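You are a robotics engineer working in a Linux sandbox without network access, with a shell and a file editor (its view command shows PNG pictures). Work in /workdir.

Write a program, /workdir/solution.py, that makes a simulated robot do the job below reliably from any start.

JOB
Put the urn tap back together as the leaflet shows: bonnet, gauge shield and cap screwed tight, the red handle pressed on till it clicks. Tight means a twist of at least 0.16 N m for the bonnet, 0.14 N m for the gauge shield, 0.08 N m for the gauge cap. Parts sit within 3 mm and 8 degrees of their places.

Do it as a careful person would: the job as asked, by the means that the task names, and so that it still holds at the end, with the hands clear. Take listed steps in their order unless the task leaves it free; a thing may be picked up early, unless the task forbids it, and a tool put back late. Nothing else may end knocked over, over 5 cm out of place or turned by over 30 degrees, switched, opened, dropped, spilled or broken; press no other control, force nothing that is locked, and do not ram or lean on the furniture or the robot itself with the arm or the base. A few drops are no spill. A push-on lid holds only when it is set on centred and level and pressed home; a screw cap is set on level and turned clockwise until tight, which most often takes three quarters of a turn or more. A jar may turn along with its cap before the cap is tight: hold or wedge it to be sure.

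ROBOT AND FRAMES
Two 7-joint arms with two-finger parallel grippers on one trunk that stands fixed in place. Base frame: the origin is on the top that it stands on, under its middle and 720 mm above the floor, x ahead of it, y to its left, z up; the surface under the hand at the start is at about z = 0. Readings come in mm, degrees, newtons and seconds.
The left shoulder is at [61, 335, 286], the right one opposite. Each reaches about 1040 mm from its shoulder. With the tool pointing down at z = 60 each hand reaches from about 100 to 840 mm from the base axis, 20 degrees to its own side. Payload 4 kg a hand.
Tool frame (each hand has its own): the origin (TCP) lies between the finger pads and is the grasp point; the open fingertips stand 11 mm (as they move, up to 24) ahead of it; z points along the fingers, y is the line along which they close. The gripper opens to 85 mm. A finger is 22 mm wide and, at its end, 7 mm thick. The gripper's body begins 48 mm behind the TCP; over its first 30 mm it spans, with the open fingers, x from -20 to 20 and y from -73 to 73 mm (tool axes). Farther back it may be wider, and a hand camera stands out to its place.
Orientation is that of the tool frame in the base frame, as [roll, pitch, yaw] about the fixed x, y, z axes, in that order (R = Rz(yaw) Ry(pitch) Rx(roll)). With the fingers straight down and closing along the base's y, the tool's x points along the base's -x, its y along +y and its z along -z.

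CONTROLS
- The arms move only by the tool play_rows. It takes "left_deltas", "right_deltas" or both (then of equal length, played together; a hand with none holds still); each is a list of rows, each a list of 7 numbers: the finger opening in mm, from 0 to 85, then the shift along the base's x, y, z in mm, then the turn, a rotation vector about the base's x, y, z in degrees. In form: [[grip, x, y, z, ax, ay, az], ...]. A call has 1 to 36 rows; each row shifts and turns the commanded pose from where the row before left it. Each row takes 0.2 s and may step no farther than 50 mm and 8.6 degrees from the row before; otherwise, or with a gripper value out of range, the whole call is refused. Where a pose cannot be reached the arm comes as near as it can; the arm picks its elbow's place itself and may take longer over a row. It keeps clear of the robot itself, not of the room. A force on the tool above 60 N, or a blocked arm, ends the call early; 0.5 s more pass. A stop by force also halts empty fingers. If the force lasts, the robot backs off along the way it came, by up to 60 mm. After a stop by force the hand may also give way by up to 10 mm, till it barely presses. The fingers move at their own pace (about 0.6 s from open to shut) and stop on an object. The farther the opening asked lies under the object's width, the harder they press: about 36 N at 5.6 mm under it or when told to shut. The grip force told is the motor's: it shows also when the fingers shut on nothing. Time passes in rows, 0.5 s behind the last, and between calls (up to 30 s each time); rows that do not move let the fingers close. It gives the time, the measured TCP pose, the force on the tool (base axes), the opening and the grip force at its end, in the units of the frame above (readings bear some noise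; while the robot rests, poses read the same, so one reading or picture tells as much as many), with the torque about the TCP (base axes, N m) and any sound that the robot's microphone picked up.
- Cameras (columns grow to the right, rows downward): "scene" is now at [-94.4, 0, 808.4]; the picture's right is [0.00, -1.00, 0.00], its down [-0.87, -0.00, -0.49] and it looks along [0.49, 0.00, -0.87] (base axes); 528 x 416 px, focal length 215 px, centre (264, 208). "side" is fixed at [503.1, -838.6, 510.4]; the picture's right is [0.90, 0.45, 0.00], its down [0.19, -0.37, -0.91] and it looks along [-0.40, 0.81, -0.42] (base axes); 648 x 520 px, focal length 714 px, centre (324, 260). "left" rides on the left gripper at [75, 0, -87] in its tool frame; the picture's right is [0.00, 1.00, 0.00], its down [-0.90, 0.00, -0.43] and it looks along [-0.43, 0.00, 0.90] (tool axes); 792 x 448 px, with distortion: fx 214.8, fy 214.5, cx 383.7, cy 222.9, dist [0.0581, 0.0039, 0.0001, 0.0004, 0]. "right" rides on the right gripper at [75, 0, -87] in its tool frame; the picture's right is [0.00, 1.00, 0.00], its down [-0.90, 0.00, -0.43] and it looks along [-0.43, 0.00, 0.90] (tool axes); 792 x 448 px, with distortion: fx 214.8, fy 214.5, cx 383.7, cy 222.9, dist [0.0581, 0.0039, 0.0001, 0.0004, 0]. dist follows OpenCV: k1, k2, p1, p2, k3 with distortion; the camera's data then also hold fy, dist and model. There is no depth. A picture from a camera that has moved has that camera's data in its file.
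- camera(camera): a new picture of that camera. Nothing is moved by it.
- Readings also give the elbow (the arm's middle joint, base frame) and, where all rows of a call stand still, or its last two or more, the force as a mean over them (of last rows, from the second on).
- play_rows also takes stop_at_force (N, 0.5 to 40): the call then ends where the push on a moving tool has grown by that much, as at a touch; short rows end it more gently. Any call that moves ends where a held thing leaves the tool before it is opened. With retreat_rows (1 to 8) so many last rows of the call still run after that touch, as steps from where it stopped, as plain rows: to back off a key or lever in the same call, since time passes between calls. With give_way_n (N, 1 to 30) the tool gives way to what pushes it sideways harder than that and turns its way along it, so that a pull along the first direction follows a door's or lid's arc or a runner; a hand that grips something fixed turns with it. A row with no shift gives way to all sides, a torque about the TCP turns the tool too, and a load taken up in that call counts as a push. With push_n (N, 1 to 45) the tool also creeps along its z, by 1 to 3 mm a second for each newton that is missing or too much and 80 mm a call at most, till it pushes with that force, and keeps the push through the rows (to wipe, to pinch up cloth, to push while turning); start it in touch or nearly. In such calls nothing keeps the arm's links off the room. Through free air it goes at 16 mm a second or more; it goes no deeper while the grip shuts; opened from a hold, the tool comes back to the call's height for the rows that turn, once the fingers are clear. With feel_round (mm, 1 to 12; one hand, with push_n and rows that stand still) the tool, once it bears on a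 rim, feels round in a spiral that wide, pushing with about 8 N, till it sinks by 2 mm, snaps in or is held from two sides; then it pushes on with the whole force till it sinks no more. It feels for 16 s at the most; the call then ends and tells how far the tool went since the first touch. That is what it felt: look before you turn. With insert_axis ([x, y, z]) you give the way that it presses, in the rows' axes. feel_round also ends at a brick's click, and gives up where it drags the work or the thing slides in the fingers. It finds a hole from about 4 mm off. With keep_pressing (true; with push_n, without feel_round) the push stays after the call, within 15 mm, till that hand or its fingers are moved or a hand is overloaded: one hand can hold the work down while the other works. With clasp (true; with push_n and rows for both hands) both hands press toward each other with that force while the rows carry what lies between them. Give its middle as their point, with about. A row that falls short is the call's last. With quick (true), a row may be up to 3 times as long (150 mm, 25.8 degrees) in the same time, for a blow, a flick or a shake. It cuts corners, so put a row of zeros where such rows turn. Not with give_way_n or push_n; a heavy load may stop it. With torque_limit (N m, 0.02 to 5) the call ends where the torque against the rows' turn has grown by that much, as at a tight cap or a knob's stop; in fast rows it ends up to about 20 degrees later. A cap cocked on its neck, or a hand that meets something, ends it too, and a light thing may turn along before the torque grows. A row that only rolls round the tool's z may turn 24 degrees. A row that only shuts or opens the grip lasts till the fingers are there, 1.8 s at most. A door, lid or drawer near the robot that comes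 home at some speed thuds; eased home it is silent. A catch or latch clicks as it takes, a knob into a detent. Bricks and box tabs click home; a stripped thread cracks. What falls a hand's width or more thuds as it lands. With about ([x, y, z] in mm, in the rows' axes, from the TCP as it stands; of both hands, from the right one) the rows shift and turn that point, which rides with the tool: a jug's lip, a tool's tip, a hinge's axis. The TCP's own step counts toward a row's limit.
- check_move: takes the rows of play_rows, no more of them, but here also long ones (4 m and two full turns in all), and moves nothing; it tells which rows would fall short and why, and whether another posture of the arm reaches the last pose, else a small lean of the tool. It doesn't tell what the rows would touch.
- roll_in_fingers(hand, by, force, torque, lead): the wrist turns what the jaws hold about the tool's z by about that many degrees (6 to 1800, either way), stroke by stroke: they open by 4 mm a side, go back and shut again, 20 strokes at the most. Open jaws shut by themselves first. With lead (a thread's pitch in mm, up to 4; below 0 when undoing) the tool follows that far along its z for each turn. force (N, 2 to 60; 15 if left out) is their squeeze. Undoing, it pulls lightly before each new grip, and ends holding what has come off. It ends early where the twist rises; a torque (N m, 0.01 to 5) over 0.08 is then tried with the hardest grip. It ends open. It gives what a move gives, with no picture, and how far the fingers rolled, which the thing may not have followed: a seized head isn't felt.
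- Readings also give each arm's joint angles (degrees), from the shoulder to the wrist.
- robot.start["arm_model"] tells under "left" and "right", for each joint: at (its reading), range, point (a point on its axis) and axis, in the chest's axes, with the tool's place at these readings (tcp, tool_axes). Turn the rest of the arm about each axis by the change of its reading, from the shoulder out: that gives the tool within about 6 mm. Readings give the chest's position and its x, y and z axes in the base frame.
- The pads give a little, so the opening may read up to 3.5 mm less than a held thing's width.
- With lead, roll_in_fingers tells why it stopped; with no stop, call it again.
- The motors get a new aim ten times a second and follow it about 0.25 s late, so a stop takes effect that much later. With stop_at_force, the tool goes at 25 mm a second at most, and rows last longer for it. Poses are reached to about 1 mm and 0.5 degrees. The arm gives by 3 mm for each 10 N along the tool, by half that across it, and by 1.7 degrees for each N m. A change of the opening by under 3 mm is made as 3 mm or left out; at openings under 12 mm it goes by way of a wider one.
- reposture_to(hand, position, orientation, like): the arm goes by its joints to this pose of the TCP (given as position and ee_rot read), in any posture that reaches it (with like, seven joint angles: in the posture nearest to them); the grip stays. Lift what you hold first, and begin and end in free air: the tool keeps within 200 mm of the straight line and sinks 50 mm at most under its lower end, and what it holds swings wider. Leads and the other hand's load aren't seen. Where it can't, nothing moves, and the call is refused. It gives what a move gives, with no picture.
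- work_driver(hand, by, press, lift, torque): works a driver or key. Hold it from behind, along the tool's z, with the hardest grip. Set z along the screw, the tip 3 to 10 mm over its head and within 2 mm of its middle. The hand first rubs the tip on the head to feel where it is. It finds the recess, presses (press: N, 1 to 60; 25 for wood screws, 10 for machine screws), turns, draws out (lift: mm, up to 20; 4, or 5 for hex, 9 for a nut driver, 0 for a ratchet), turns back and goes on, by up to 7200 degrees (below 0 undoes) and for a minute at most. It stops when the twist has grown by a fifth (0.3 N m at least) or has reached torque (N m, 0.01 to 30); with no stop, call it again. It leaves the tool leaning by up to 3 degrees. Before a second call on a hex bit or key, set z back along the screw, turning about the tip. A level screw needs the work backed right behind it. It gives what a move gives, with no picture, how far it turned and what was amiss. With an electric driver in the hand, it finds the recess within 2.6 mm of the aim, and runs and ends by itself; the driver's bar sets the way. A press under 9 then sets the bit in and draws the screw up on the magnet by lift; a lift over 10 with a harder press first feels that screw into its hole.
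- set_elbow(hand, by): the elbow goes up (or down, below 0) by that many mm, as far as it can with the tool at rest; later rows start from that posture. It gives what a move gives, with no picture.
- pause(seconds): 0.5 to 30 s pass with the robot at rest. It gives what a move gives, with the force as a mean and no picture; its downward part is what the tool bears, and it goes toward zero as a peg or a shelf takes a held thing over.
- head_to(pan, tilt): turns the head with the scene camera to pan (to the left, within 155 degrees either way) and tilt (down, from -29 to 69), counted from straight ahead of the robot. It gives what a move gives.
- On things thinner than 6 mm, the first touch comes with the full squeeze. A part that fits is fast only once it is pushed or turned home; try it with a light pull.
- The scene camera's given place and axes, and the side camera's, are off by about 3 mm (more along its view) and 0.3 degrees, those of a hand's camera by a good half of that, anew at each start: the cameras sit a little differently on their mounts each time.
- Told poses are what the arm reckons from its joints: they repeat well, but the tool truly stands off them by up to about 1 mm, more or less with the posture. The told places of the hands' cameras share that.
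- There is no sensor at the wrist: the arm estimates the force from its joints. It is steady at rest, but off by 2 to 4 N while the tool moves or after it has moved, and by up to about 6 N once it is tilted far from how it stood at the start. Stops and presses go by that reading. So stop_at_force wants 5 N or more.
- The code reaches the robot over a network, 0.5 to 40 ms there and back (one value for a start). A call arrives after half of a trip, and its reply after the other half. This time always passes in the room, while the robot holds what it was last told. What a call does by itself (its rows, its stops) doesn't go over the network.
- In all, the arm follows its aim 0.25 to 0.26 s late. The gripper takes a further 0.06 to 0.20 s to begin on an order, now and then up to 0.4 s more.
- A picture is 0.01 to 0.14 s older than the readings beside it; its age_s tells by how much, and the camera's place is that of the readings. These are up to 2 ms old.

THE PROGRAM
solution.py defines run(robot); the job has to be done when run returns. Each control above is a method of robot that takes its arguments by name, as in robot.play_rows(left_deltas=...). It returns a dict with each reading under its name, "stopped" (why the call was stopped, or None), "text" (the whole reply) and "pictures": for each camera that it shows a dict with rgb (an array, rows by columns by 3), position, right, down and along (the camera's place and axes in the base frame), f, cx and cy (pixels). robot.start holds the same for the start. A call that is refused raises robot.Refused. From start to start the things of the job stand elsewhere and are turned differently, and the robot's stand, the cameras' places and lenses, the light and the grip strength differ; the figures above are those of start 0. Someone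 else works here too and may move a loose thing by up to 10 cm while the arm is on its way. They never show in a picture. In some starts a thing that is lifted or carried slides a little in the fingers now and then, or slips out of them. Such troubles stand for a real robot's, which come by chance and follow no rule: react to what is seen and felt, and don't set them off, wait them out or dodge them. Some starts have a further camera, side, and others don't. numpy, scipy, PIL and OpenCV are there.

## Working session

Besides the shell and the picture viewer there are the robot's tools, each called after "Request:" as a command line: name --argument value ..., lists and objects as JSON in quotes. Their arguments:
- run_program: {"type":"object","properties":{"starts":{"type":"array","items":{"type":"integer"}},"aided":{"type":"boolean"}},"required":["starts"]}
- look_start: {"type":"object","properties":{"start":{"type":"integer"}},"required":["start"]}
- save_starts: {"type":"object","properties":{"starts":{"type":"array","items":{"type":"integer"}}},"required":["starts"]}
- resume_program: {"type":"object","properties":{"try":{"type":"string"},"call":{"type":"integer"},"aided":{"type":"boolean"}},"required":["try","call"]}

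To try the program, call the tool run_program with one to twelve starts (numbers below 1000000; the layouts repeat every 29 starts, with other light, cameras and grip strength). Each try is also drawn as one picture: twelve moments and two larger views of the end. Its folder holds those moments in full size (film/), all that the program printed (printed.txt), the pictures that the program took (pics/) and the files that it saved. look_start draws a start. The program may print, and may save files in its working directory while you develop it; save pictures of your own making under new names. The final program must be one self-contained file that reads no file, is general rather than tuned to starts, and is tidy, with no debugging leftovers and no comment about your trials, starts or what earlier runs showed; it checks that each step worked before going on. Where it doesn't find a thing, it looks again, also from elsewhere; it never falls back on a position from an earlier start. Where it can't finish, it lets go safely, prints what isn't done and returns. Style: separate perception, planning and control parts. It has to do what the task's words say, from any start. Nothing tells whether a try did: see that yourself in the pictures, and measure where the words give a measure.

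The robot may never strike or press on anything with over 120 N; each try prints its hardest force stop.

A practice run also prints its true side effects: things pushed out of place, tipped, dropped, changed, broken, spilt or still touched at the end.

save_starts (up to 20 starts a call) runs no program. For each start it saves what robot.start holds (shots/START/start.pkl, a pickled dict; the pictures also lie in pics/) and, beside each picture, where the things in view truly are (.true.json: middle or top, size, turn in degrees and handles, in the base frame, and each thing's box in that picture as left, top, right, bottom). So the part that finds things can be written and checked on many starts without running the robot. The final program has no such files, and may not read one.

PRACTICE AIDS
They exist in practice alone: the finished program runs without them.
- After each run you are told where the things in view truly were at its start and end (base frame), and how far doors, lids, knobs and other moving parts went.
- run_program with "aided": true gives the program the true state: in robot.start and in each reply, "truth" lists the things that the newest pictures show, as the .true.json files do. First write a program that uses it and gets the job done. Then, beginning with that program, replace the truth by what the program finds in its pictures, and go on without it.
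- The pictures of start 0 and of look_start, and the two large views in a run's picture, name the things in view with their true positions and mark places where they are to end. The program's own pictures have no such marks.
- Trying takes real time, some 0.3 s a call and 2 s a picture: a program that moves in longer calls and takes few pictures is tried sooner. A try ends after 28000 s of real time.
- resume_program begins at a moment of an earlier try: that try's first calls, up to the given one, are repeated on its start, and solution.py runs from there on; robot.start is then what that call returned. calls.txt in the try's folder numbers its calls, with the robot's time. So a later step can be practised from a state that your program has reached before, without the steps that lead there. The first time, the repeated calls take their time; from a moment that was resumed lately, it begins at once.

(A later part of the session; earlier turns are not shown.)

```bash
cd /workdir && ls && wc -l src/*.py && cat mk.sh && cat src/a_geometry.py src/b_shapes.py src/c_models.py
```

```text
dev.py
e1.py
e10.py
e11.py
e12.py
e2.py
e3.py
e4.py
e5.py
e6.py
e7.py
e8.py
e9.py
eB.py
ed.py
explib.py
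gripcal.pkl
k.py
mc.py
mk.sh
mkexp.py
mkres.py
o1.txt
o2.txt
pics
pre1.py
pre2.py
rec.py
runs
sheet.py
shots
show.py
sol_dev_034.py
solution.py
src
src_bak_037
start0
surv.py
t1.py
t10.py
t11.py
t12.py
t13.py
t14.py
t15.py
t16.py
t17.py
t18.py
t19.py
t2.py
t20.py
t21.py
t22.py
t3.py
t30.py
t31.py
t32.py
t33.py
t4.py
t40.py
t41.py
t42.py
t43.py
t44.py
t45.py
t46.py
t47.py
t48.py
t49.py
t5.py
t50.py
t51.py
t6.py
t60.py
t61.py
t62.py
t63.py
t64.py
t65.py
t66.py
t67.py
t68.py
t7.py
t8.py
t9.py
tab.py
tab2.py
tapfit.pkl
tr.sh
v
wrap.py
  119 src/a_geometry.py
  153 src/b_shapes.py
  178 src/c_models.py
  106 src/d_view.py
   97 src/e_fit.py
   82 src/f_colour.py
  297 src/g_find.py
  106 src/h_kin.py
  247 src/i_plan.py
  183 src/m_arm.py
  332 src/p_job.py
 1900 total
cat src/*.py dev.py > k.py
cat src/*.py wrap.py > solution.py
"""Reassemble the urn tap with a two-armed robot, in the order of its leaflet.

Lengths are in mm, angles in degrees, places in the robot's base frame unless said otherwise.
Sections: geometry and models, perception, planning, control, the job.
"""
from contextlib import suppress
from copy import copy
from dataclasses import dataclass, field
from functools import reduce
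from itertools import chain, cycle, islice, product
from types import SimpleNamespace

import cv2
import numpy as np
from scipy import ndimage
from scipy.spatial.transform import Rotation

# ======================================================================================
# Geometry
# ======================================================================================

HANDS = ("left", "right")
X, Y, Z = np.eye(3)
LEVEL = X + Y


def unit(v):
    v = np.asarray(v, float)
    return v / np.maximum(np.linalg.norm(v, axis=-1, keepdims=True), 1e-12)


def turn(axis, degrees):
    """Rotation matrix about an axis."""
    return Rotation.from_rotvec(unit(axis) * np.radians(degrees)).as_matrix()


def heading(degrees):
    """Level unit vector."""
    return np.array([np.cos(np.radians(degrees)), np.sin(np.radians(degrees)), 0.0])


def bearing(v):
    return np.degrees(np.arctan2(v[1], v[0]))


def wrap(degrees, period=360.0):
    return (degrees + period / 2) % period - period / 2


def level_distance(a, b):
    return np.linalg.norm((a - b) * LEVEL, axis=-1)


def angle_between(a, b):
    return np.degrees(np.arccos(np.clip(unit(a) @ unit(b), -1, 1)))


def swing(a, b):
    """The shortest rotation that takes direction a to direction b."""
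    axis = np.cross(a, b)
    if np.linalg.norm(axis) < 1e-9:
        axis = np.cross(a, X if abs(a[0]) < 0.9 else Y)
    return turn(axis, angle_between(a, b))


@dataclass(frozen=True)
class Pose:
    """A frame: origin p, and axes as the columns of R."""
    p: np.ndarray
    R: np.ndarray = field(default_factory=lambda: np.eye(3))

    def __matmul__(self, other):
        return Pose(self.p + self.R @ other.p, self.R @ other.R)

    def inverse(self):
        return Pose(-self.R.T @ self.p, self.R.T)

    def apply(self, points):
        return np.asarray(points, float) @ self.R.T + self.p

    def local(self, points):
        return (np.asarray(points, float) - self.p) @ self.R

    def shifted(self, by):
        return Pose(self.p + by, self.R)

    def turned(self, R, about=None):
        about = self.p if about is None else about
        return Pose(about + R @ (self.p - about), R @ self.R)

    def toward(self, other, share):
        """The pose that far along the straight way to another."""
        spin = Rotation.from_matrix(other.R @ self.R.T).as_rotvec()
        return Pose(self.p + share * (other.p - self.p), Rotation.from_rotvec(share * spin).as_matrix() @ self.R)

    def gap(self, other):
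        """Distance and angle to another pose."""
        return np.linalg.norm(other.p - self.p), np.degrees(Rotation.from_matrix(other.R @ self.R.T).magnitude())

    def at_height(self, z):
        return Pose(self.p * LEVEL + z * Z, self.R)

    def backed(self, by):
        """The pose drawn back along its own z."""
        return self.shifted(-by * self.axis)

    @property
    def axis(self):
        return self.R[:, 2]


def at(x=0.0, y=0.0, z=0.0, R=np.eye(3)):
    return Pose(np.array([x, y, z], float), R)


def tool_down(yaw):
    """Tool axes with the fingers straight down and the hand's camera on the side that yaw names."""
    return np.column_stack([heading(yaw), heading(yaw - 90), -Z])


# ======================================================================================
# Shapes
# ======================================================================================


def line_samples(a, b, spacing):
    """Points along a straight edge, with their tangents."""
    a, b = np.asarray(a, float), np.asarray(b, float)
    n = max(int(np.linalg.norm(b - a) / spacing), 1)
    return a + (np.arange(n)[:, None] + 0.5) / n * (b - a), np.tile(unit(b - a), (n, 1))


def ring_samples(radius, height, spacing):
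    """Points round a circle about z, with their tangents."""
    a = np.linspace(0, 2 * np.pi, max(int(2 * np.pi * radius / spacing), 12), endpoint=False)
    return (np.column_stack([radius * np.cos(a), radius * np.sin(a), np.full(len(a), height)]),
            np.column_stack([-np.sin(a), np.cos(a), 0 * a]))


def joined(samples):
    return tuple(np.concatenate(column) for column in zip(*samples))


def box_distance(beyond):
    """Distance from a box, given how far points lie beyond it in each direction; below 0 inside."""
    return np.linalg.norm(np.maximum(beyond, 0), axis=-1) + np.minimum(beyond.max(-1), 0)


class Lathe:
    """A body turned about z. Outline and bore are lists of (height, radius), from below."""

    def __init__(self, outline, bore=(), rings=None, sides=True):
        self.outline = np.array(outline, float)
        self.bore = np.array(bore, float).reshape(-1, 2)
        ends = self.outline[[0, -1], 0]
        self.rings = rings or list(outline) + [(h, r) for h, r in bore if h in ends]
        self.sides = sides

    def radius(self, height):
        return np.interp(height, *self.outline.T, left=-1, right=-1)

    def inside(self, points):
        r, h = np.hypot(points[..., 0], points[..., 1]), points[..., 2]
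        solid = r < self.radius(h)
        return solid & (r > np.interp(h, *self.bore.T, left=-1, right=-1)) if len(self.bore) else solid

    def distance(self, points):
        """From points to the cylinder that encloses it."""
        h = points[..., 2]
        return box_distance(np.stack([np.hypot(points[..., 0], points[..., 1]) - self.outline[:, 1].max(),
                                      np.maximum(self.outline[0, 0] - h, h - self.outline[-1, 0])], -1))

    def edges(self, eye, spacing):
        """The sharp rings, and the lines where the side turns away from an eye."""
        samples = [ring_samples(r, h, spacing) for h, r in self.rings]
        for (h0, r0), (h1, r1) in zip(self.outline, self.outline[1:]):
            if self.sides and h1 - h0 > spacing:
                cosine = (r0 + (r1 - r0) / (h1 - h0) * (eye[2] - h0)) / max(np.hypot(*eye[:2]), 1e-6)
                for side in (-1, 1) if abs(cosine) < 1 else ():
                    out = heading(bearing(eye) + side * np.degrees(np.arccos(cosine)))
                    samples.append(line_samples(r0 * out + h0 * Z, r1 * out + h1 * Z, spacing))
        return joined(samples)

    def hulls(self):
        """Convex pieces, each as its corner points."""
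        around = np.array([heading(a) for a in range(0, 360, 20)])
        return [np.vstack([r0 * around + h0 * Z, r1 * around + h1 * Z])
                for (h0, r0), (h1, r1) in zip(self.outline, self.outline[1:]) if h1 > h0]


class Block:
    """A box from corner low to corner high; its width along x may flare toward the top."""

    def __init__(self, low, high, flare=0.0):
        self.low, self.high, self.flare = np.array(low, float), np.array(high, float), flare
        self.corners = np.array([[x + side * flare * top, y, z] for side, x in ((-1, low[0]), (1, high[0]))
                                 for y in (low[1], high[1]) for top, z in enumerate((low[2], high[2]))], float)

    def inside(self, points):
        more = self.flare * (points[..., 2:] - self.low[2]) / (self.high[2] - self.low[2]) * X
        return ((points > self.low - more) & (points < self.high + more)).all(-1)

    def distance(self, points):
        return box_distance(np.maximum(self.corners.min(0) - points, points - self.corners.max(0)))

    def skin(self, spacing):
        """Points that cover its faces."""
        grid = np.stack(np.meshgrid(*[np.linspace(a, b, int(np.ceil((b - a) / spacing)) + 1)
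                                      for a, b in zip(self.low, self.high)]), -1).reshape(-1, 3)
        return grid[((grid == self.low) | (grid == self.high)).any(1)]

    def edges(self, eye, spacing):
        return joined(line_samples(self.corners[i], self.corners[i | bit], spacing)
                      for i in range(8) for bit in (1, 2, 4) if not i & bit)

    def hulls(self):
        return [self.corners]


class Shape:
    """A thing made of pieces, each with its pose. Plain pieces hide edges but show none."""

    def __init__(self, *pieces, plain=(), spacing=1.2):
        def posed(group):
            return [piece if isinstance(piece, tuple) else (piece, at()) for piece in group]
        self.drawn, self.spacing, self.filters = posed(pieces), spacing, []
        self.pieces = self.drawn + posed(plain)
        self.hulls = [pose.apply(hull) for piece, pose in self.pieces for hull in piece.hulls()]
        self.corners = np.vstack(self.hulls)

    def inside(self, points):
        return np.any([piece.inside(pose.local(points)) for piece, pose in self.pieces], axis=0)

    def distance(self, points):
        return np.min([piece.distance(pose.local(points)) for piece, pose in self.pieces], axis=0)

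    def placed(self, pose):
        """Its convex pieces when it has this pose."""
        return [pose.apply(hull) for hull in self.hulls]

    def hides(self, points, eye):
        """Whether the thing stands between points and an eye."""
        steps = np.concatenate([np.arange(0.7, 12, 1.2), np.arange(12, 130, 2.5)])
        return self.inside(points[:, None] + unit(eye - points)[:, None] * steps[:, None]).any(1)

    def only(self, wanted):
        """The same shape, showing only the edge points for which wanted(points, eye) holds."""
        shape = copy(self)
        shape.filters = self.filters + [wanted]
        return shape

    def finer(self):
        """The same shape with twice as many edge points, for a close look."""
        shape = copy(self)
        shape.spacing = self.spacing / 2
        return shape

    def behind(self, other, pose):
        """The same shape, less the edges that another one hides, whose pose is given in this one's frame."""
        return self.only(lambda points, eye: ~other.hides(pose.local(points), pose.local(eye)))

    def edges(self, eye):
        """Points and tangents of the edges that an eye sees."""
        samples = []
        for piece, pose in self.drawn:
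            points, tangents = piece.edges(pose.local(eye), self.spacing)
            samples.append((pose.apply(points), tangents @ pose.R.T))
        points, tangents = joined(samples)
        for wanted in self.filters + [lambda points, eye: ~self.hides(points, eye)]:
            kept = wanted(points, eye)
            points, tangents = points[kept], tangents[kept]
        return points, tangents


# ======================================================================================
# Models of the tap, its parts and the robot
# ======================================================================================


def ring(radius, low, high, bore=None):
    """An upright cylinder of which only the top face gives sharp edges."""
    return Lathe([(low, radius), (high, radius)], [(high - 26, bore), (high, bore)] if bore else (),
                 rings=[(high, r) for r in (radius, bore) if r], sides=False)


@dataclass
class Kind:
    """What is known of a thing beforehand. Its frame has the origin in the middle of its underside."""
    label: str
    shape: Shape
    colour: str
    grip: float = 0.0  # the fingertips' height on it when it is taken from straight above
    waists: tuple = ()  # the heights at which it can be taken in any other way, the best first
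    squeeze: float = 0.0  # the opening to ask for
    dip: float = 0.0  # how far its axis slopes when it lies
    two_ended: bool = False  # either end may be up
    soft: bool = False  # it gives between the fingers
    level: float = 99.0  # its colour is looked for no higher than this

    def __post_init__(self):
        corners = self.shape.corners
        self.height = corners[:, 2].max()
        self.middle = self.height / 2 * Z
        self.round = all(isinstance(piece, Lathe) for piece, _ in self.shape.pieces)
        self.long = np.ptp(corners, axis=0).max() > 45

    def girth(self, height):
        """Across it at a height."""
        return 2 * self.shape.corners[abs(self.shape.corners[:, 2] - height) < 9, 0].max(
            initial=self.shape.pieces[0][0].radius(height))

    @property
    def width(self):
        """Across it where it is taken from straight above."""
        return self.girth(self.waists[0]) if self.round else 2 * self.shape.pieces[1][0].high[1]

    def resting(self, tilt, place=(0, 0), yaw=0.0):
        """Its pose on the table, upright (0), lying (90) or upside down (180), with its middle over a place."""
        R = turn(Z, yaw) @ turn(Y, tilt + self.dip * (tilt == 90)) @ turn(Z, 90 * (tilt == 90))
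        return Pose(np.array([*(place[:2] - (R @ self.middle)[:2]), -(self.shape.corners @ R[2]).min()]), R)


WIDE_RIM, NARROW_RIM, NARROW_X = 72.0, 90.0, 67.9  # the tap's frame stands under its wide socket, x along the pipe

TAP = Kind("tap body", Shape(
    Block([-33.9, -33.4, 0], [135, 33.4, 6.5]), Block([106.5, -19.5, 7], [117.3, 19.5, 71.5]),
    ring(15.3, 40, WIDE_RIM, 12.1), (ring(11.9, 40, NARROW_RIM, 8.1), at(NARROW_X)),
    *[(ring(4.7, 6, 12), at(x, y)) for x in (-24.1, 126.8) for y in (-25, 25)],
    plain=[(Lathe([(0, 11), (105, 11)]), at(z=48, R=turn(Y, 90))), Block([96, -16, 32], [106, 16, 64]),
           Lathe([(18, 8), (40, 8)])], spacing=2.0), "navy", level=6)
BLOCK = Kind("draining block", Shape(Block([-50, -20, 0], [50, 20, 18]), (ring(4.2, 6, 18), at(-25)),
                                     (ring(7.5, 6, 18), at(25)), spacing=2.0), "white")
TUBE_IN_BLOCK = at(25, 0, 4)

PARTS = dict(  # in the order in which they are looked for, the plainest to see first
    bonnet=Kind("bonnet", Shape(Lathe(
        [(0, 20.2), (23, 20.3), (41.5, 14)], [(0, 16.5), (14, 16.5), (28, 4.6), (41.5, 4.6)],
        rings=[(0, 20.2), (0, 16.5), (41.5, 14), (41.5, 4.6)])), "black", grip=8, waists=(14,), squeeze=30),
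    cap=Kind("gauge cap", Shape(Lathe(
        [(0, 15.7), (13.5, 15.7), (15, 14.2)], [(0, 12.8), (11, 12.8)], rings=[(0, 15.7), (0, 12.8), (15, 14.2)])),
        "yellow", grip=3, waists=(9,)),
    cup=Kind("seat cup", Shape(Lathe([(0, 8.5), (3, 10.6), (22, 10.6)], [(6, 4.8), (22, 4.8)])),
             "blue", grip=14, waists=(16,), squeeze=16.5, soft=True),
    handle=Kind("tap handle", Shape(Lathe([(0, 10), (16.2, 10)], [(0, 5), (12, 5)]),
                                    Block([-6.9, -4.7, 16.2], [6.9, 4.7, 49.4], 3.7)), "red", grip=20, waists=(12, 42), dip=8.7),
    seal=Kind("gauge seal", Shape(Lathe([(0, 7), (8, 7)], [(0, 3), (8, 3)]), spacing=0.8),
              "orange", grip=4, waists=(6,), squeeze=8, two_ended=True, soft=True),
    stem=Kind("valve stem", Shape(Lathe(
        [(0, 3.1), (2, 4), (14, 4), (14, 7.9), (17.3, 7.9), (17.3, 4), (50.7, 4), (52.5, 3.1)],
        rings=[(0, 3.1), (14, 7.9), (17.3, 7.9), (17.3, 4), (52.3, 3.3)])), "green", grip=30, waists=(38,), dip=6.7, level=12),
    shield=Kind("gauge shield", Shape(Lathe(
        [(0, 15.8), (14, 15.8), (14, 11.8), (96, 11.8)], [(0, 12.5), (10, 12.5), (10, 8.5), (96, 8.5)])),
        "metal", grip=76, waists=(81, 55, 7), dip=2.8),
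    spring=Kind("valve spring", Shape(Lathe([(0, 7.2), (16, 7.2)], [(0, 5.3), (16, 5.3)])),
                "metal", grip=4, waists=(10,), squeeze=8, two_ended=True),
    tube=Kind("sight tube", Shape(Lathe([(0, 7), (100, 7)], [(0, 5.3), (100, 5.3)])),
              "glass", grip=76, waists=(85, 50), squeeze=10, two_ended=True),
)


@dataclass(frozen=True)
class Step:
    """One picture of the leaflet: a part, its place along the pipe, and the heights of its underside on its way in."""
    part: str
    x: float
    meets: float  # where it first has to fit into or over something
    rests: float  # where it is let go, or its thread begins
    home: float  # where it ends
    over: str = ""  # the part that it has to fit first; otherwise that is the socket
    centred: float = 0.0  # where it has to be over the socket's middle, if that differs
    torque: float = 0.0  # the twist that it is screwed down with, N m
    clicks: bool = False
    slack: float = 3.0  # how far above its place it may seem to be in a picture
    sunk: bool = False  # it ends out of the light, deep in its socket

    @property
    def clears(self):
        """The height of what stands in its place before it."""
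        return step_of(self.over).home + PARTS[self.over].height if self.over else self.meets


STEPS = (Step("cup", 0, WIDE_RIM, 58.5, 57.5),
         Step("stem", 0, 79.5, 66, 65.5, over="cup", slack=3.5),
         Step("spring", 0, 118, 85, 83, over="stem", slack=5),
         Step("bonnet", 0, 80.5, 69.5, 64.3, over="stem", centred=73, torque=0.3),
         Step("handle", 0, 118, 109, 106, over="stem", clicks=True, slack=6),
         Step("seal", NARROW_X, NARROW_RIM, 86.3, 66, sunk=True),
         Step("tube", NARROW_X, NARROW_RIM, 74.3, 74, slack=7),
         Step("shield", NARROW_X, 165, 88, 82, over="tube", centred=94, torque=0.3),
         Step("cap", NARROW_X, 178, 177, 172, over="shield", torque=0.2))


def step_of(name):
    return next(step for step in STEPS if step.part == name)


MAST = Shape(Lathe([(0, 50), (45, 50)]), Lathe([(45, 38), (85, 38)]), Block([-105, -27, 85], [77, 27, 105]),
             (Lathe([(0, 18), (660, 18)]), at(z=105, R=turn(Y, -14))))
ARM_FOOT = Shape(Lathe([(0, 48), (290, 48)]))

CAMERA_OFFSET, PAD_HALF = 75.0, 11.0  # along the tool's x
HAND_BODY = np.vstack(
    [block.skin(14) for block in (Block([20, -17, -116], [99, 17, -78]), Block([-64, -25, -119], [-38, 25, -76]),
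                                  Block([-45, -48, -174], [79, 48, -141]))]
    + [ring_samples(44 if z > -170 else 54, z, 22)[0] for z in range(-95, -370, -22)])
FINGER_EDGES = np.array([
    [[10.32, 48.62, 8.04], [9.83, 42.35, 8.48]], [[8.15, 42.65, 10.84], [-4.46, 42.65, 11.04]],
    [[-11.2, 42.65, 5.08], [-11.26, 42.65, -23.98]], [[10.17, 49.48, 2.24], [11.1, 48.51, 7.34]],
    [[6.67, 55.95, -21.04], [6.93, 55.62, -5.07]], [[16.74, 33.31, -62.78], [16.71, 40.26, -54.6]],
    [[9.62, 14.66, -48.32], [9.47, 7.72, -48.25]], [[9.65, 6.94, -48.6], [9.55, 0.95, -50.16]],
    [[6.19, 66.94, -32.74], [6.69, 60.49, -30.93]], [[-12.43, 62.28, -39.45], [-12.41, 60.82, -50.65]],
    [[7.62, 22.65, -53.93], [7.76, 20.14, -51.74]], [[7.53, 19.47, -51.19], [7.52, 16.09, -49.72]],
    [[11.52, 72.04, -56.12], [11.49, 74.04, -40.6]]])


def fingertips(opening):
    """How far the fingertips stand ahead of the TCP."""
    return np.sqrt(57.5 ** 2 - (37 - (85.4 - opening) / 2) ** 2) - 33


def finger_blocks(opening):
    """Pads, knuckles and links of both fingers, in the tool frame."""
    tip, y = fingertips(opening), opening / 2
    one = [([-PAD_HALF, y, tip - 8], [PAD_HALF, y + 8, tip]), ([-PAD_HALF, y, tip - 38], [PAD_HALF, y + 13, tip - 8]),
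           ([-20, y, tip - 58], [20, y + 32, tip - 38]), ([-20, 0, -95], [20, max(y + 32, 64), tip - 58])]
    return [Block(low, high) for low, high in one] + [
        Block([low[0], -high[1], low[2]], [high[0], -low[1], high[2]]) for low, high in one]


def hand_points(opening, load=None):
    """Points all over a hand and what it holds, in the tool frame."""
    points = [HAND_BODY] + [block.skin(8 if block.high[0] < 20 else 14) for block in finger_blocks(opening)]
    if load:
        points.append(load.pose.apply(load.kind.shape.corners[::2]))
    return np.vstack(points)


@dataclass
class Load:
    """A part in a hand, with its pose in the tool frame."""
    name: str
    pose: Pose

    @property
    def kind(self):
        return PARTS[self.name]


class Trouble(Exception):
    """Something did not go as planned."""
```

```bash
cd /workdir && cat src/d_view.py src/e_fit.py src/f_colour.py
```

```text
# ======================================================================================
# Perception
# ======================================================================================


class View:
    """A picture with the pinhole camera that took it."""

    def __init__(self, picture, pose=None):
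        self.rgb = np.asarray(picture["rgb"], np.uint8)
        self.pose = pose or self.told_pose(picture)
        self.focal = np.array([picture["f"], picture.get("fy", picture["f"])], float)
        self.centre = np.array([picture["cx"], picture["cy"]], float) - 0.5
        self.dist = np.array(picture.get("dist", np.zeros(5)), float)
        self.cache = {}
        self.covered = np.zeros(self.rgb.shape[:2], np.uint8)

    @staticmethod
    def told_pose(picture):
        axes = np.column_stack([picture["right"], picture["down"], picture["along"]])
        return Pose(np.array(picture["position"], float), Rotation.from_matrix(axes).as_matrix())

    def project(self, points):
        """Pixels of points; those behind the camera or far off its axis land outside the picture."""
        c = self.pose.local(points)
        x, y = np.moveaxis(np.clip(c[..., :2] / np.maximum(c[..., 2:], 1e-3), -4, 4), -1, 0)
        k1, k2, p1, p2, k3 = self.dist
        r2 = x * x + y * y
        grow = 1 + r2 * (k1 + r2 * (k2 + r2 * k3))
        bent = np.stack([x * grow + 2 * p1 * x * y + p2 * (r2 + 2 * x * x),
                         y * grow + 2 * p2 * x * y + p1 * (r2 + 2 * y * y)], -1)
        return np.where(c[..., 2:] > 1, bent * self.focal + self.centre, -1e3)

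    def rays(self, pixels):
        matrix = np.array([[self.focal[0], 0, self.centre[0]], [0, self.focal[1], self.centre[1]], [0, 0, 1]])
        flat = cv2.undistortPointsIter(np.asarray(pixels, float).reshape(-1, 1, 2), matrix, self.dist, None, None,
                                       (cv2.TERM_CRITERIA_COUNT, 30, 0))[:, 0]
        return unit(np.column_stack([flat, np.ones(len(flat))]) @ self.pose.R.T)

    def on_level(self, pixels, z):
        """Where the rays of pixels meet the level z."""
        rays = self.rays(pixels)
        return self.pose.p + rays * (z - self.pose.p[2]) / np.minimum(rays[:, 2:], -1e-3)

    def sees(self, pixels, border=3):
        return ((pixels > border) & (pixels < np.array(self.rgb.shape[1::-1]) - 1 - border)).all(-1)

    def draw(self, mask, hulls):
        """Fill the outlines of convex pieces into a mask."""
        for hull in hulls:
            pixels = self.project(hull)
            pixels = pixels[pixels[:, 0] > -999]
            if len(pixels) > 2:
                cv2.fillConvexPoly(mask, cv2.convexHull(np.round(pixels * 8).astype(np.int32)), 1, shift=3)
        return mask

    def cover(self, hulls):
        """The same view, less what these convex pieces stand in front of."""
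        view = copy(self)
        view.covered = self.covered | cv2.dilate(self.draw(np.zeros_like(self.covered), hulls), np.ones((5, 5)))
        return view

    def seen_from(self, frame):
        """The same view, with the camera's pose given in another frame."""
        view = copy(self)
        view.pose = frame.inverse() @ self.pose
        return view

    def open_at(self, pixels):
        """Whether pixels are in the picture and not covered."""
        inside = self.sees(pixels)
        column, row = np.moveaxis(np.round(pixels * inside[..., None]).astype(int), -1, 0)
        return inside & (self.covered[row, column] == 0)

    def shows(self, points):
        return self.open_at(self.project(points))

    def normals(self, points, tangents):
        """Pixels of edge points, and the edges' normals in the picture."""
        pixels = self.project(points)
        along = unit(self.project(points + 0.2 * tangents) - pixels)
        return pixels, along[:, ::-1] * [1, -1]

    def steepness(self, pixels, normals):
        """How fast the colour changes across edges at pixels (any shape that ends in points by 2)."""
        if "slopes" not in self.cache:
            smooth = cv2.GaussianBlur(self.rgb.astype(np.float32), (0, 0), 0.6)
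            self.cache["slopes"] = [cv2.Scharr(smooth, cv2.CV_32F, *order) / 32 for order in ((1, 0), (0, 1))]
        grid = pixels.reshape(-1, len(normals), 2).astype(np.float32)
        dx, dy = (cv2.remap(slope, grid, None, cv2.INTER_CUBIC) for slope in self.cache["slopes"])
        across = np.linalg.norm(dx * normals[:, :1] + dy * normals[:, 1:], axis=-1)
        along = np.linalg.norm(dx * normals[:, 1:] - dy * normals[:, :1], axis=-1)
        return np.maximum(across - 0.5 * along, 0).reshape(pixels.shape[:-1])

    def nearest_edges(self, pixels, normals, reach):
        """How far along its normal the picture's edge lies from each pixel, and how clear it is (0 to 1)."""
        steps = np.arange(-reach - 0.25, reach + 0.3, 0.25)
        steep = self.steepness(pixels + steps[:, None, None] * normals, normals)
        before, here, after = steep[:-2], steep[1:-1], steep[2:]
        peaks = np.where((here >= before) & (here > after), here, 0)
        best = (np.sqrt(peaks) * np.exp(-0.5 * (steps[1:-1, None] / reach) ** 2)).argmax(0), np.arange(len(pixels))
        bend = np.maximum(2 * here[best] - before[best] - after[best], 1e-6)
        offsets = steps[1:-1][best[0]] + 0.125 * np.clip((after[best] - before[best]) / bend, -1, 1)
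        return offsets, np.clip((peaks[best] - 3) / 12, 0, 1)


@dataclass
class Match:
    """A fitted pose, and how well the pictures bear it out."""
    pose: Pose
    score: float = 0.0  # the share of the shape's edges that are seen
    edges: int = 0  # how many edge points were looked for
    colour: float = 0.0  # the share of its silhouette that has its colour
    footprint: float = 0.0  # how well its patch on the table's map stands out

    @property
    def evidence(self):
        return self.edges * (self.score - 0.35)

    @property
    def convincing(self):
        """Edges and colour bear it out, or the edges do so well that the colour may be lost in glare."""
        return self.score > 0.27 and self.colour > 0.25 or self.score > 0.7 and self.colour > 0.05


def fit(shape, guess, views, spread, pivot=np.zeros(3), axes=np.eye(3), reaches=(4, 3, 2, 1.5, 1.2, 1.2)):
    """Move a shape until its edges lie on those in the pictures.

    spread tells how far the guess may be off: three shifts along axes, and three turns about them at the shape's pivot.
    """
    centre, state = guess.apply(pivot), np.zeros(6)
    spread = np.maximum(np.array(spread, float), 1e-3)
    pose, score = guess, 0.0
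    for reach in reaches:
        slopes, offsets, clarity = [], [], []
        for view in views:
            points, tangents = shape.edges(pose.local(view.pose.p))
            wanted = view.shows(pose.apply(points))
            if wanted.sum() < 6:
                continue
            points = pose.apply(points[wanted])
            pixels, normals = view.normals(points, tangents[wanted] @ pose.R.T)
            offset, clear = view.nearest_edges(pixels, normals, reach)
            push = np.column_stack([((view.project(points + 0.1 * a) - pixels) * normals).sum(1) / 0.1 for a in axes.T])
            lever = np.radians((points - pose.apply(pivot)) @ axes)
            slopes.append(np.hstack([push, np.cross(lever, push)]))
            offsets.append(offset)
            clarity.append(clear)
        if not slopes:
            return Match(guess)
        slopes, offsets, clarity = np.vstack(slopes), np.concatenate(offsets), np.concatenate(clarity)
        step, noise = np.zeros(6), 0.25 ** 2 * max(len(offsets) / 25, 1)
        for _ in range(4):
            weights = clarity / (1 + ((offsets - slopes @ step) / max(reach / 3, 0.4)) ** 2) ** 2 / noise
            step = np.linalg.solve(slopes.T @ (slopes * weights[:, None]) + np.diag(spread ** -2),
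                                   slopes.T @ (weights * offsets) - state / spread ** 2)
        state += step
        spin = Rotation.from_rotvec(np.radians(axes @ state[3:])).as_matrix()
        pose = guess.turned(spin, centre).shifted(axes @ state[:3])
        score = np.mean((abs(offsets - slopes @ step) < 0.7) * np.minimum(2 * clarity, 1))
    return Match(pose, score, len(offsets))


def shift_search(shape, guesses, views, shifts):
    """The guess, with one of the shifts added, whose edges lie best on those in the pictures."""
    best, found = -1.0, guesses[0]
    for guess in guesses:
        total, count = np.zeros((2, len(shifts)))
        for view in views:
            points, tangents = (a[::len(a) // 140 + 1] for a in shape.edges(guess.local(view.pose.p)))
            if len(points) < 6:
                continue
            _, normals = view.normals(guess.apply(points), tangents @ guess.R.T)
            pixels = view.project(guess.apply(points) + shifts[:, None])
            shown = view.open_at(pixels)
            total += (np.sqrt(np.minimum(view.steepness(pixels, normals), 16)) * shown).sum(1)
            count += shown.sum(1)
        merit = total / (count + 0.15 * count.max() + 1)
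        if merit.max() > best:
            best, found = merit.max(), guess.shifted(shifts[merit.argmax()])
    return found


def level_shifts(reach, step):
    steps = np.arange(-int(reach / step), int(reach / step) + 1) * step
    shifts = np.array([[x, y, 0] for x in steps for y in steps])
    return shifts[np.linalg.norm(shifts, axis=1) <= reach]


def camera_mount(picture, tool):
    """Where a hand's camera sits on its tool, from the outline of the open fingers in its picture."""
    view = View(picture, tool.inverse() @ View.told_pose(picture))
    edges = joined(line_samples(a * side, b * side, np.linalg.norm(b - a) / 8.5)
                   for a, b in FINGER_EDGES for side in ([1, 1, 1], [1, -1, 1]))
    outline = SimpleNamespace(edges=lambda eye: edges)
    shifts = np.mgrid[-5:6, -5:6, -5:6].reshape(3, -1).T
    _, normals = view.normals(*edges)
    sharp = np.minimum(view.steepness(view.project(edges[0] + shifts[:, None]), normals), 20).mean(1)
    match = fit(outline, at(*shifts[sharp.argmax()]), [view], [3, 3, 3, 0.15, 0.15, 0.15], pivot=view.pose.p,
                reaches=(3, 2, 1.5, 1.5))
    return match.pose.inverse() @ view.pose


def ramp(values, low, high):
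    return np.clip((values - low) / (high - low), 0, 1)


def tints(view):
    """Red and blue over green, and lightness, of each pixel: logarithms, counted from those of the green mat."""
    logs = np.log(cv2.GaussianBlur(view.rgb.astype(np.float32), (0, 0), 0.7) + 8)
    tint = np.dstack([logs[..., 0] - logs[..., 1], logs[..., 2] - logs[..., 1], logs[..., 1]])
    sample = tint[::3, ::3].reshape(-1, 3)
    green = -sample[:, :2].mean(1)
    sample = sample[(green > 0.08) & (green < 0.3) & (abs(sample[:, 0] - sample[:, 1]) < 0.35) & (sample[:, 2] > 4.3)]
    if len(sample) < 50:
        return tint - np.float32([-0.12, -0.18, 4.95])
    counts, *bins = np.histogram2d(sample[:, 0], sample[:, 1], 40, [[-0.5, 0.3]] * 2)
    peak = np.unravel_index(ndimage.gaussian_filter(counts, 1).argmax(), counts.shape)
    near = np.hypot(*(sample[:, :2] - [bins[0][peak[0]], bins[1][peak[1]]]).T) < 0.08
    return tint - np.median(sample[near], 0)


def likeness(view, colour):
    """How well each pixel fits a colour, from 0 to 1."""
    if "tints" not in view.cache:
        view.cache["tints"] = tints(view)
    if colour not in view.cache:
        red, blue, light = np.moveaxis(view.cache["tints"], -1, 0)
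        strength, hue = np.hypot(red, blue), np.degrees(np.arctan2(blue, red))
        grey = ramp(np.hypot(red - 0.17, blue - 0.08), 0.22, 0.12) * ramp(strength, 0.06, 0.13)
        if colour in HUES:
            middle, spread, least = HUES[colour]
            like = ramp(abs(wrap(hue - middle)), 1.4 * spread, spread) * ramp(strength, 0.6 * least, least)
        elif colour == "mat":
            like = (strength < 0.09) & (light > -0.7)
        elif colour == "bare":
            wood = (np.hypot(red - 0.36, blue + 0.1) < 0.14) & (abs(light) < 0.6)
            like = np.maximum(likeness(view, "mat"), cv2.morphologyEx(np.uint8(wood), cv2.MORPH_OPEN, np.ones((9, 9))))
        else:
            like = dict(black=grey * ramp(light, -0.25, -0.55), white=grey * ramp(light, -0.05, 0.15),
                        metal=np.maximum(grey * ramp(light, -1.0, -0.5), ramp(light, 0.25, 0.45) * (strength < 0.35)),
                        glass=ramp(light - cv2.medianBlur(np.uint8(np.clip(light * 100 + 128, 0, 255)), 41) / 100 + 1.28,
                                   0.02, 0.08) * (strength < 0.2))[colour]
        view.cache[colour] = np.float32(like)
    return view.cache[colour]


HUES = dict(blue=(140, 14, 0.35), green=(220, 20, 0.35), red=(4, 13, 0.55), orange=(-40, 14, 0.5),
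            yellow=(-70, 11, 0.45), navy=(100, 25, 0.25), rust=(-20, 22, 0.5))  # hue, its spread, least strength


def sampled(view, colour, points):
    """Likeness to a colour where points appear, and whether they do."""
    pixels = view.project(points).astype(np.float32)
    flat = pixels.reshape(-1, pixels.shape[-2], 2)
    shown = cv2.remap(1 - view.covered, flat, None, cv2.INTER_NEAREST).reshape(pixels.shape[:-1]) > 0
    return cv2.remap(likeness(view, colour), flat, None, cv2.INTER_LINEAR).reshape(shown.shape) * shown, shown


CELL = 2.5
GROUND = np.moveaxis(np.mgrid[-130:650:CELL, -620:720:CELL, 0:1], 0, -1)[:, :, 0]


def cell_of(points):
    """Row and column in a map of the table."""
    cells = np.round((np.asarray(points)[..., :2] - GROUND[0, 0, :2]) / CELL).astype(int)
    return tuple(np.moveaxis(np.clip(cells, 0, np.array(GROUND.shape[:2]) - 1), -1, 0))


def colour_map(views, colour, level):
    """A map of the table: how much the views agree that there is this colour at this height."""
    total, weights = 0.0, 1e-9
    for view in views:
        like, shown = sampled(view, colour, GROUND + level * Z)
        weight = shown * (300 / np.linalg.norm(GROUND - view.pose.p, axis=-1)) ** 4
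        total, weights = total + like * weight, weights + weight
    return np.float32(total / weights)


def bare_map(views, level):
    """A map of the table: 1 where some view sees bare table through this height, 0 where none does, a half where unseen."""
    bare, shown = np.any([np.array(sampled(view, "bare", GROUND + level * Z)) > 0.5 for view in views], axis=0)
    return np.float32(np.where(shown, bare, 0.5))
```

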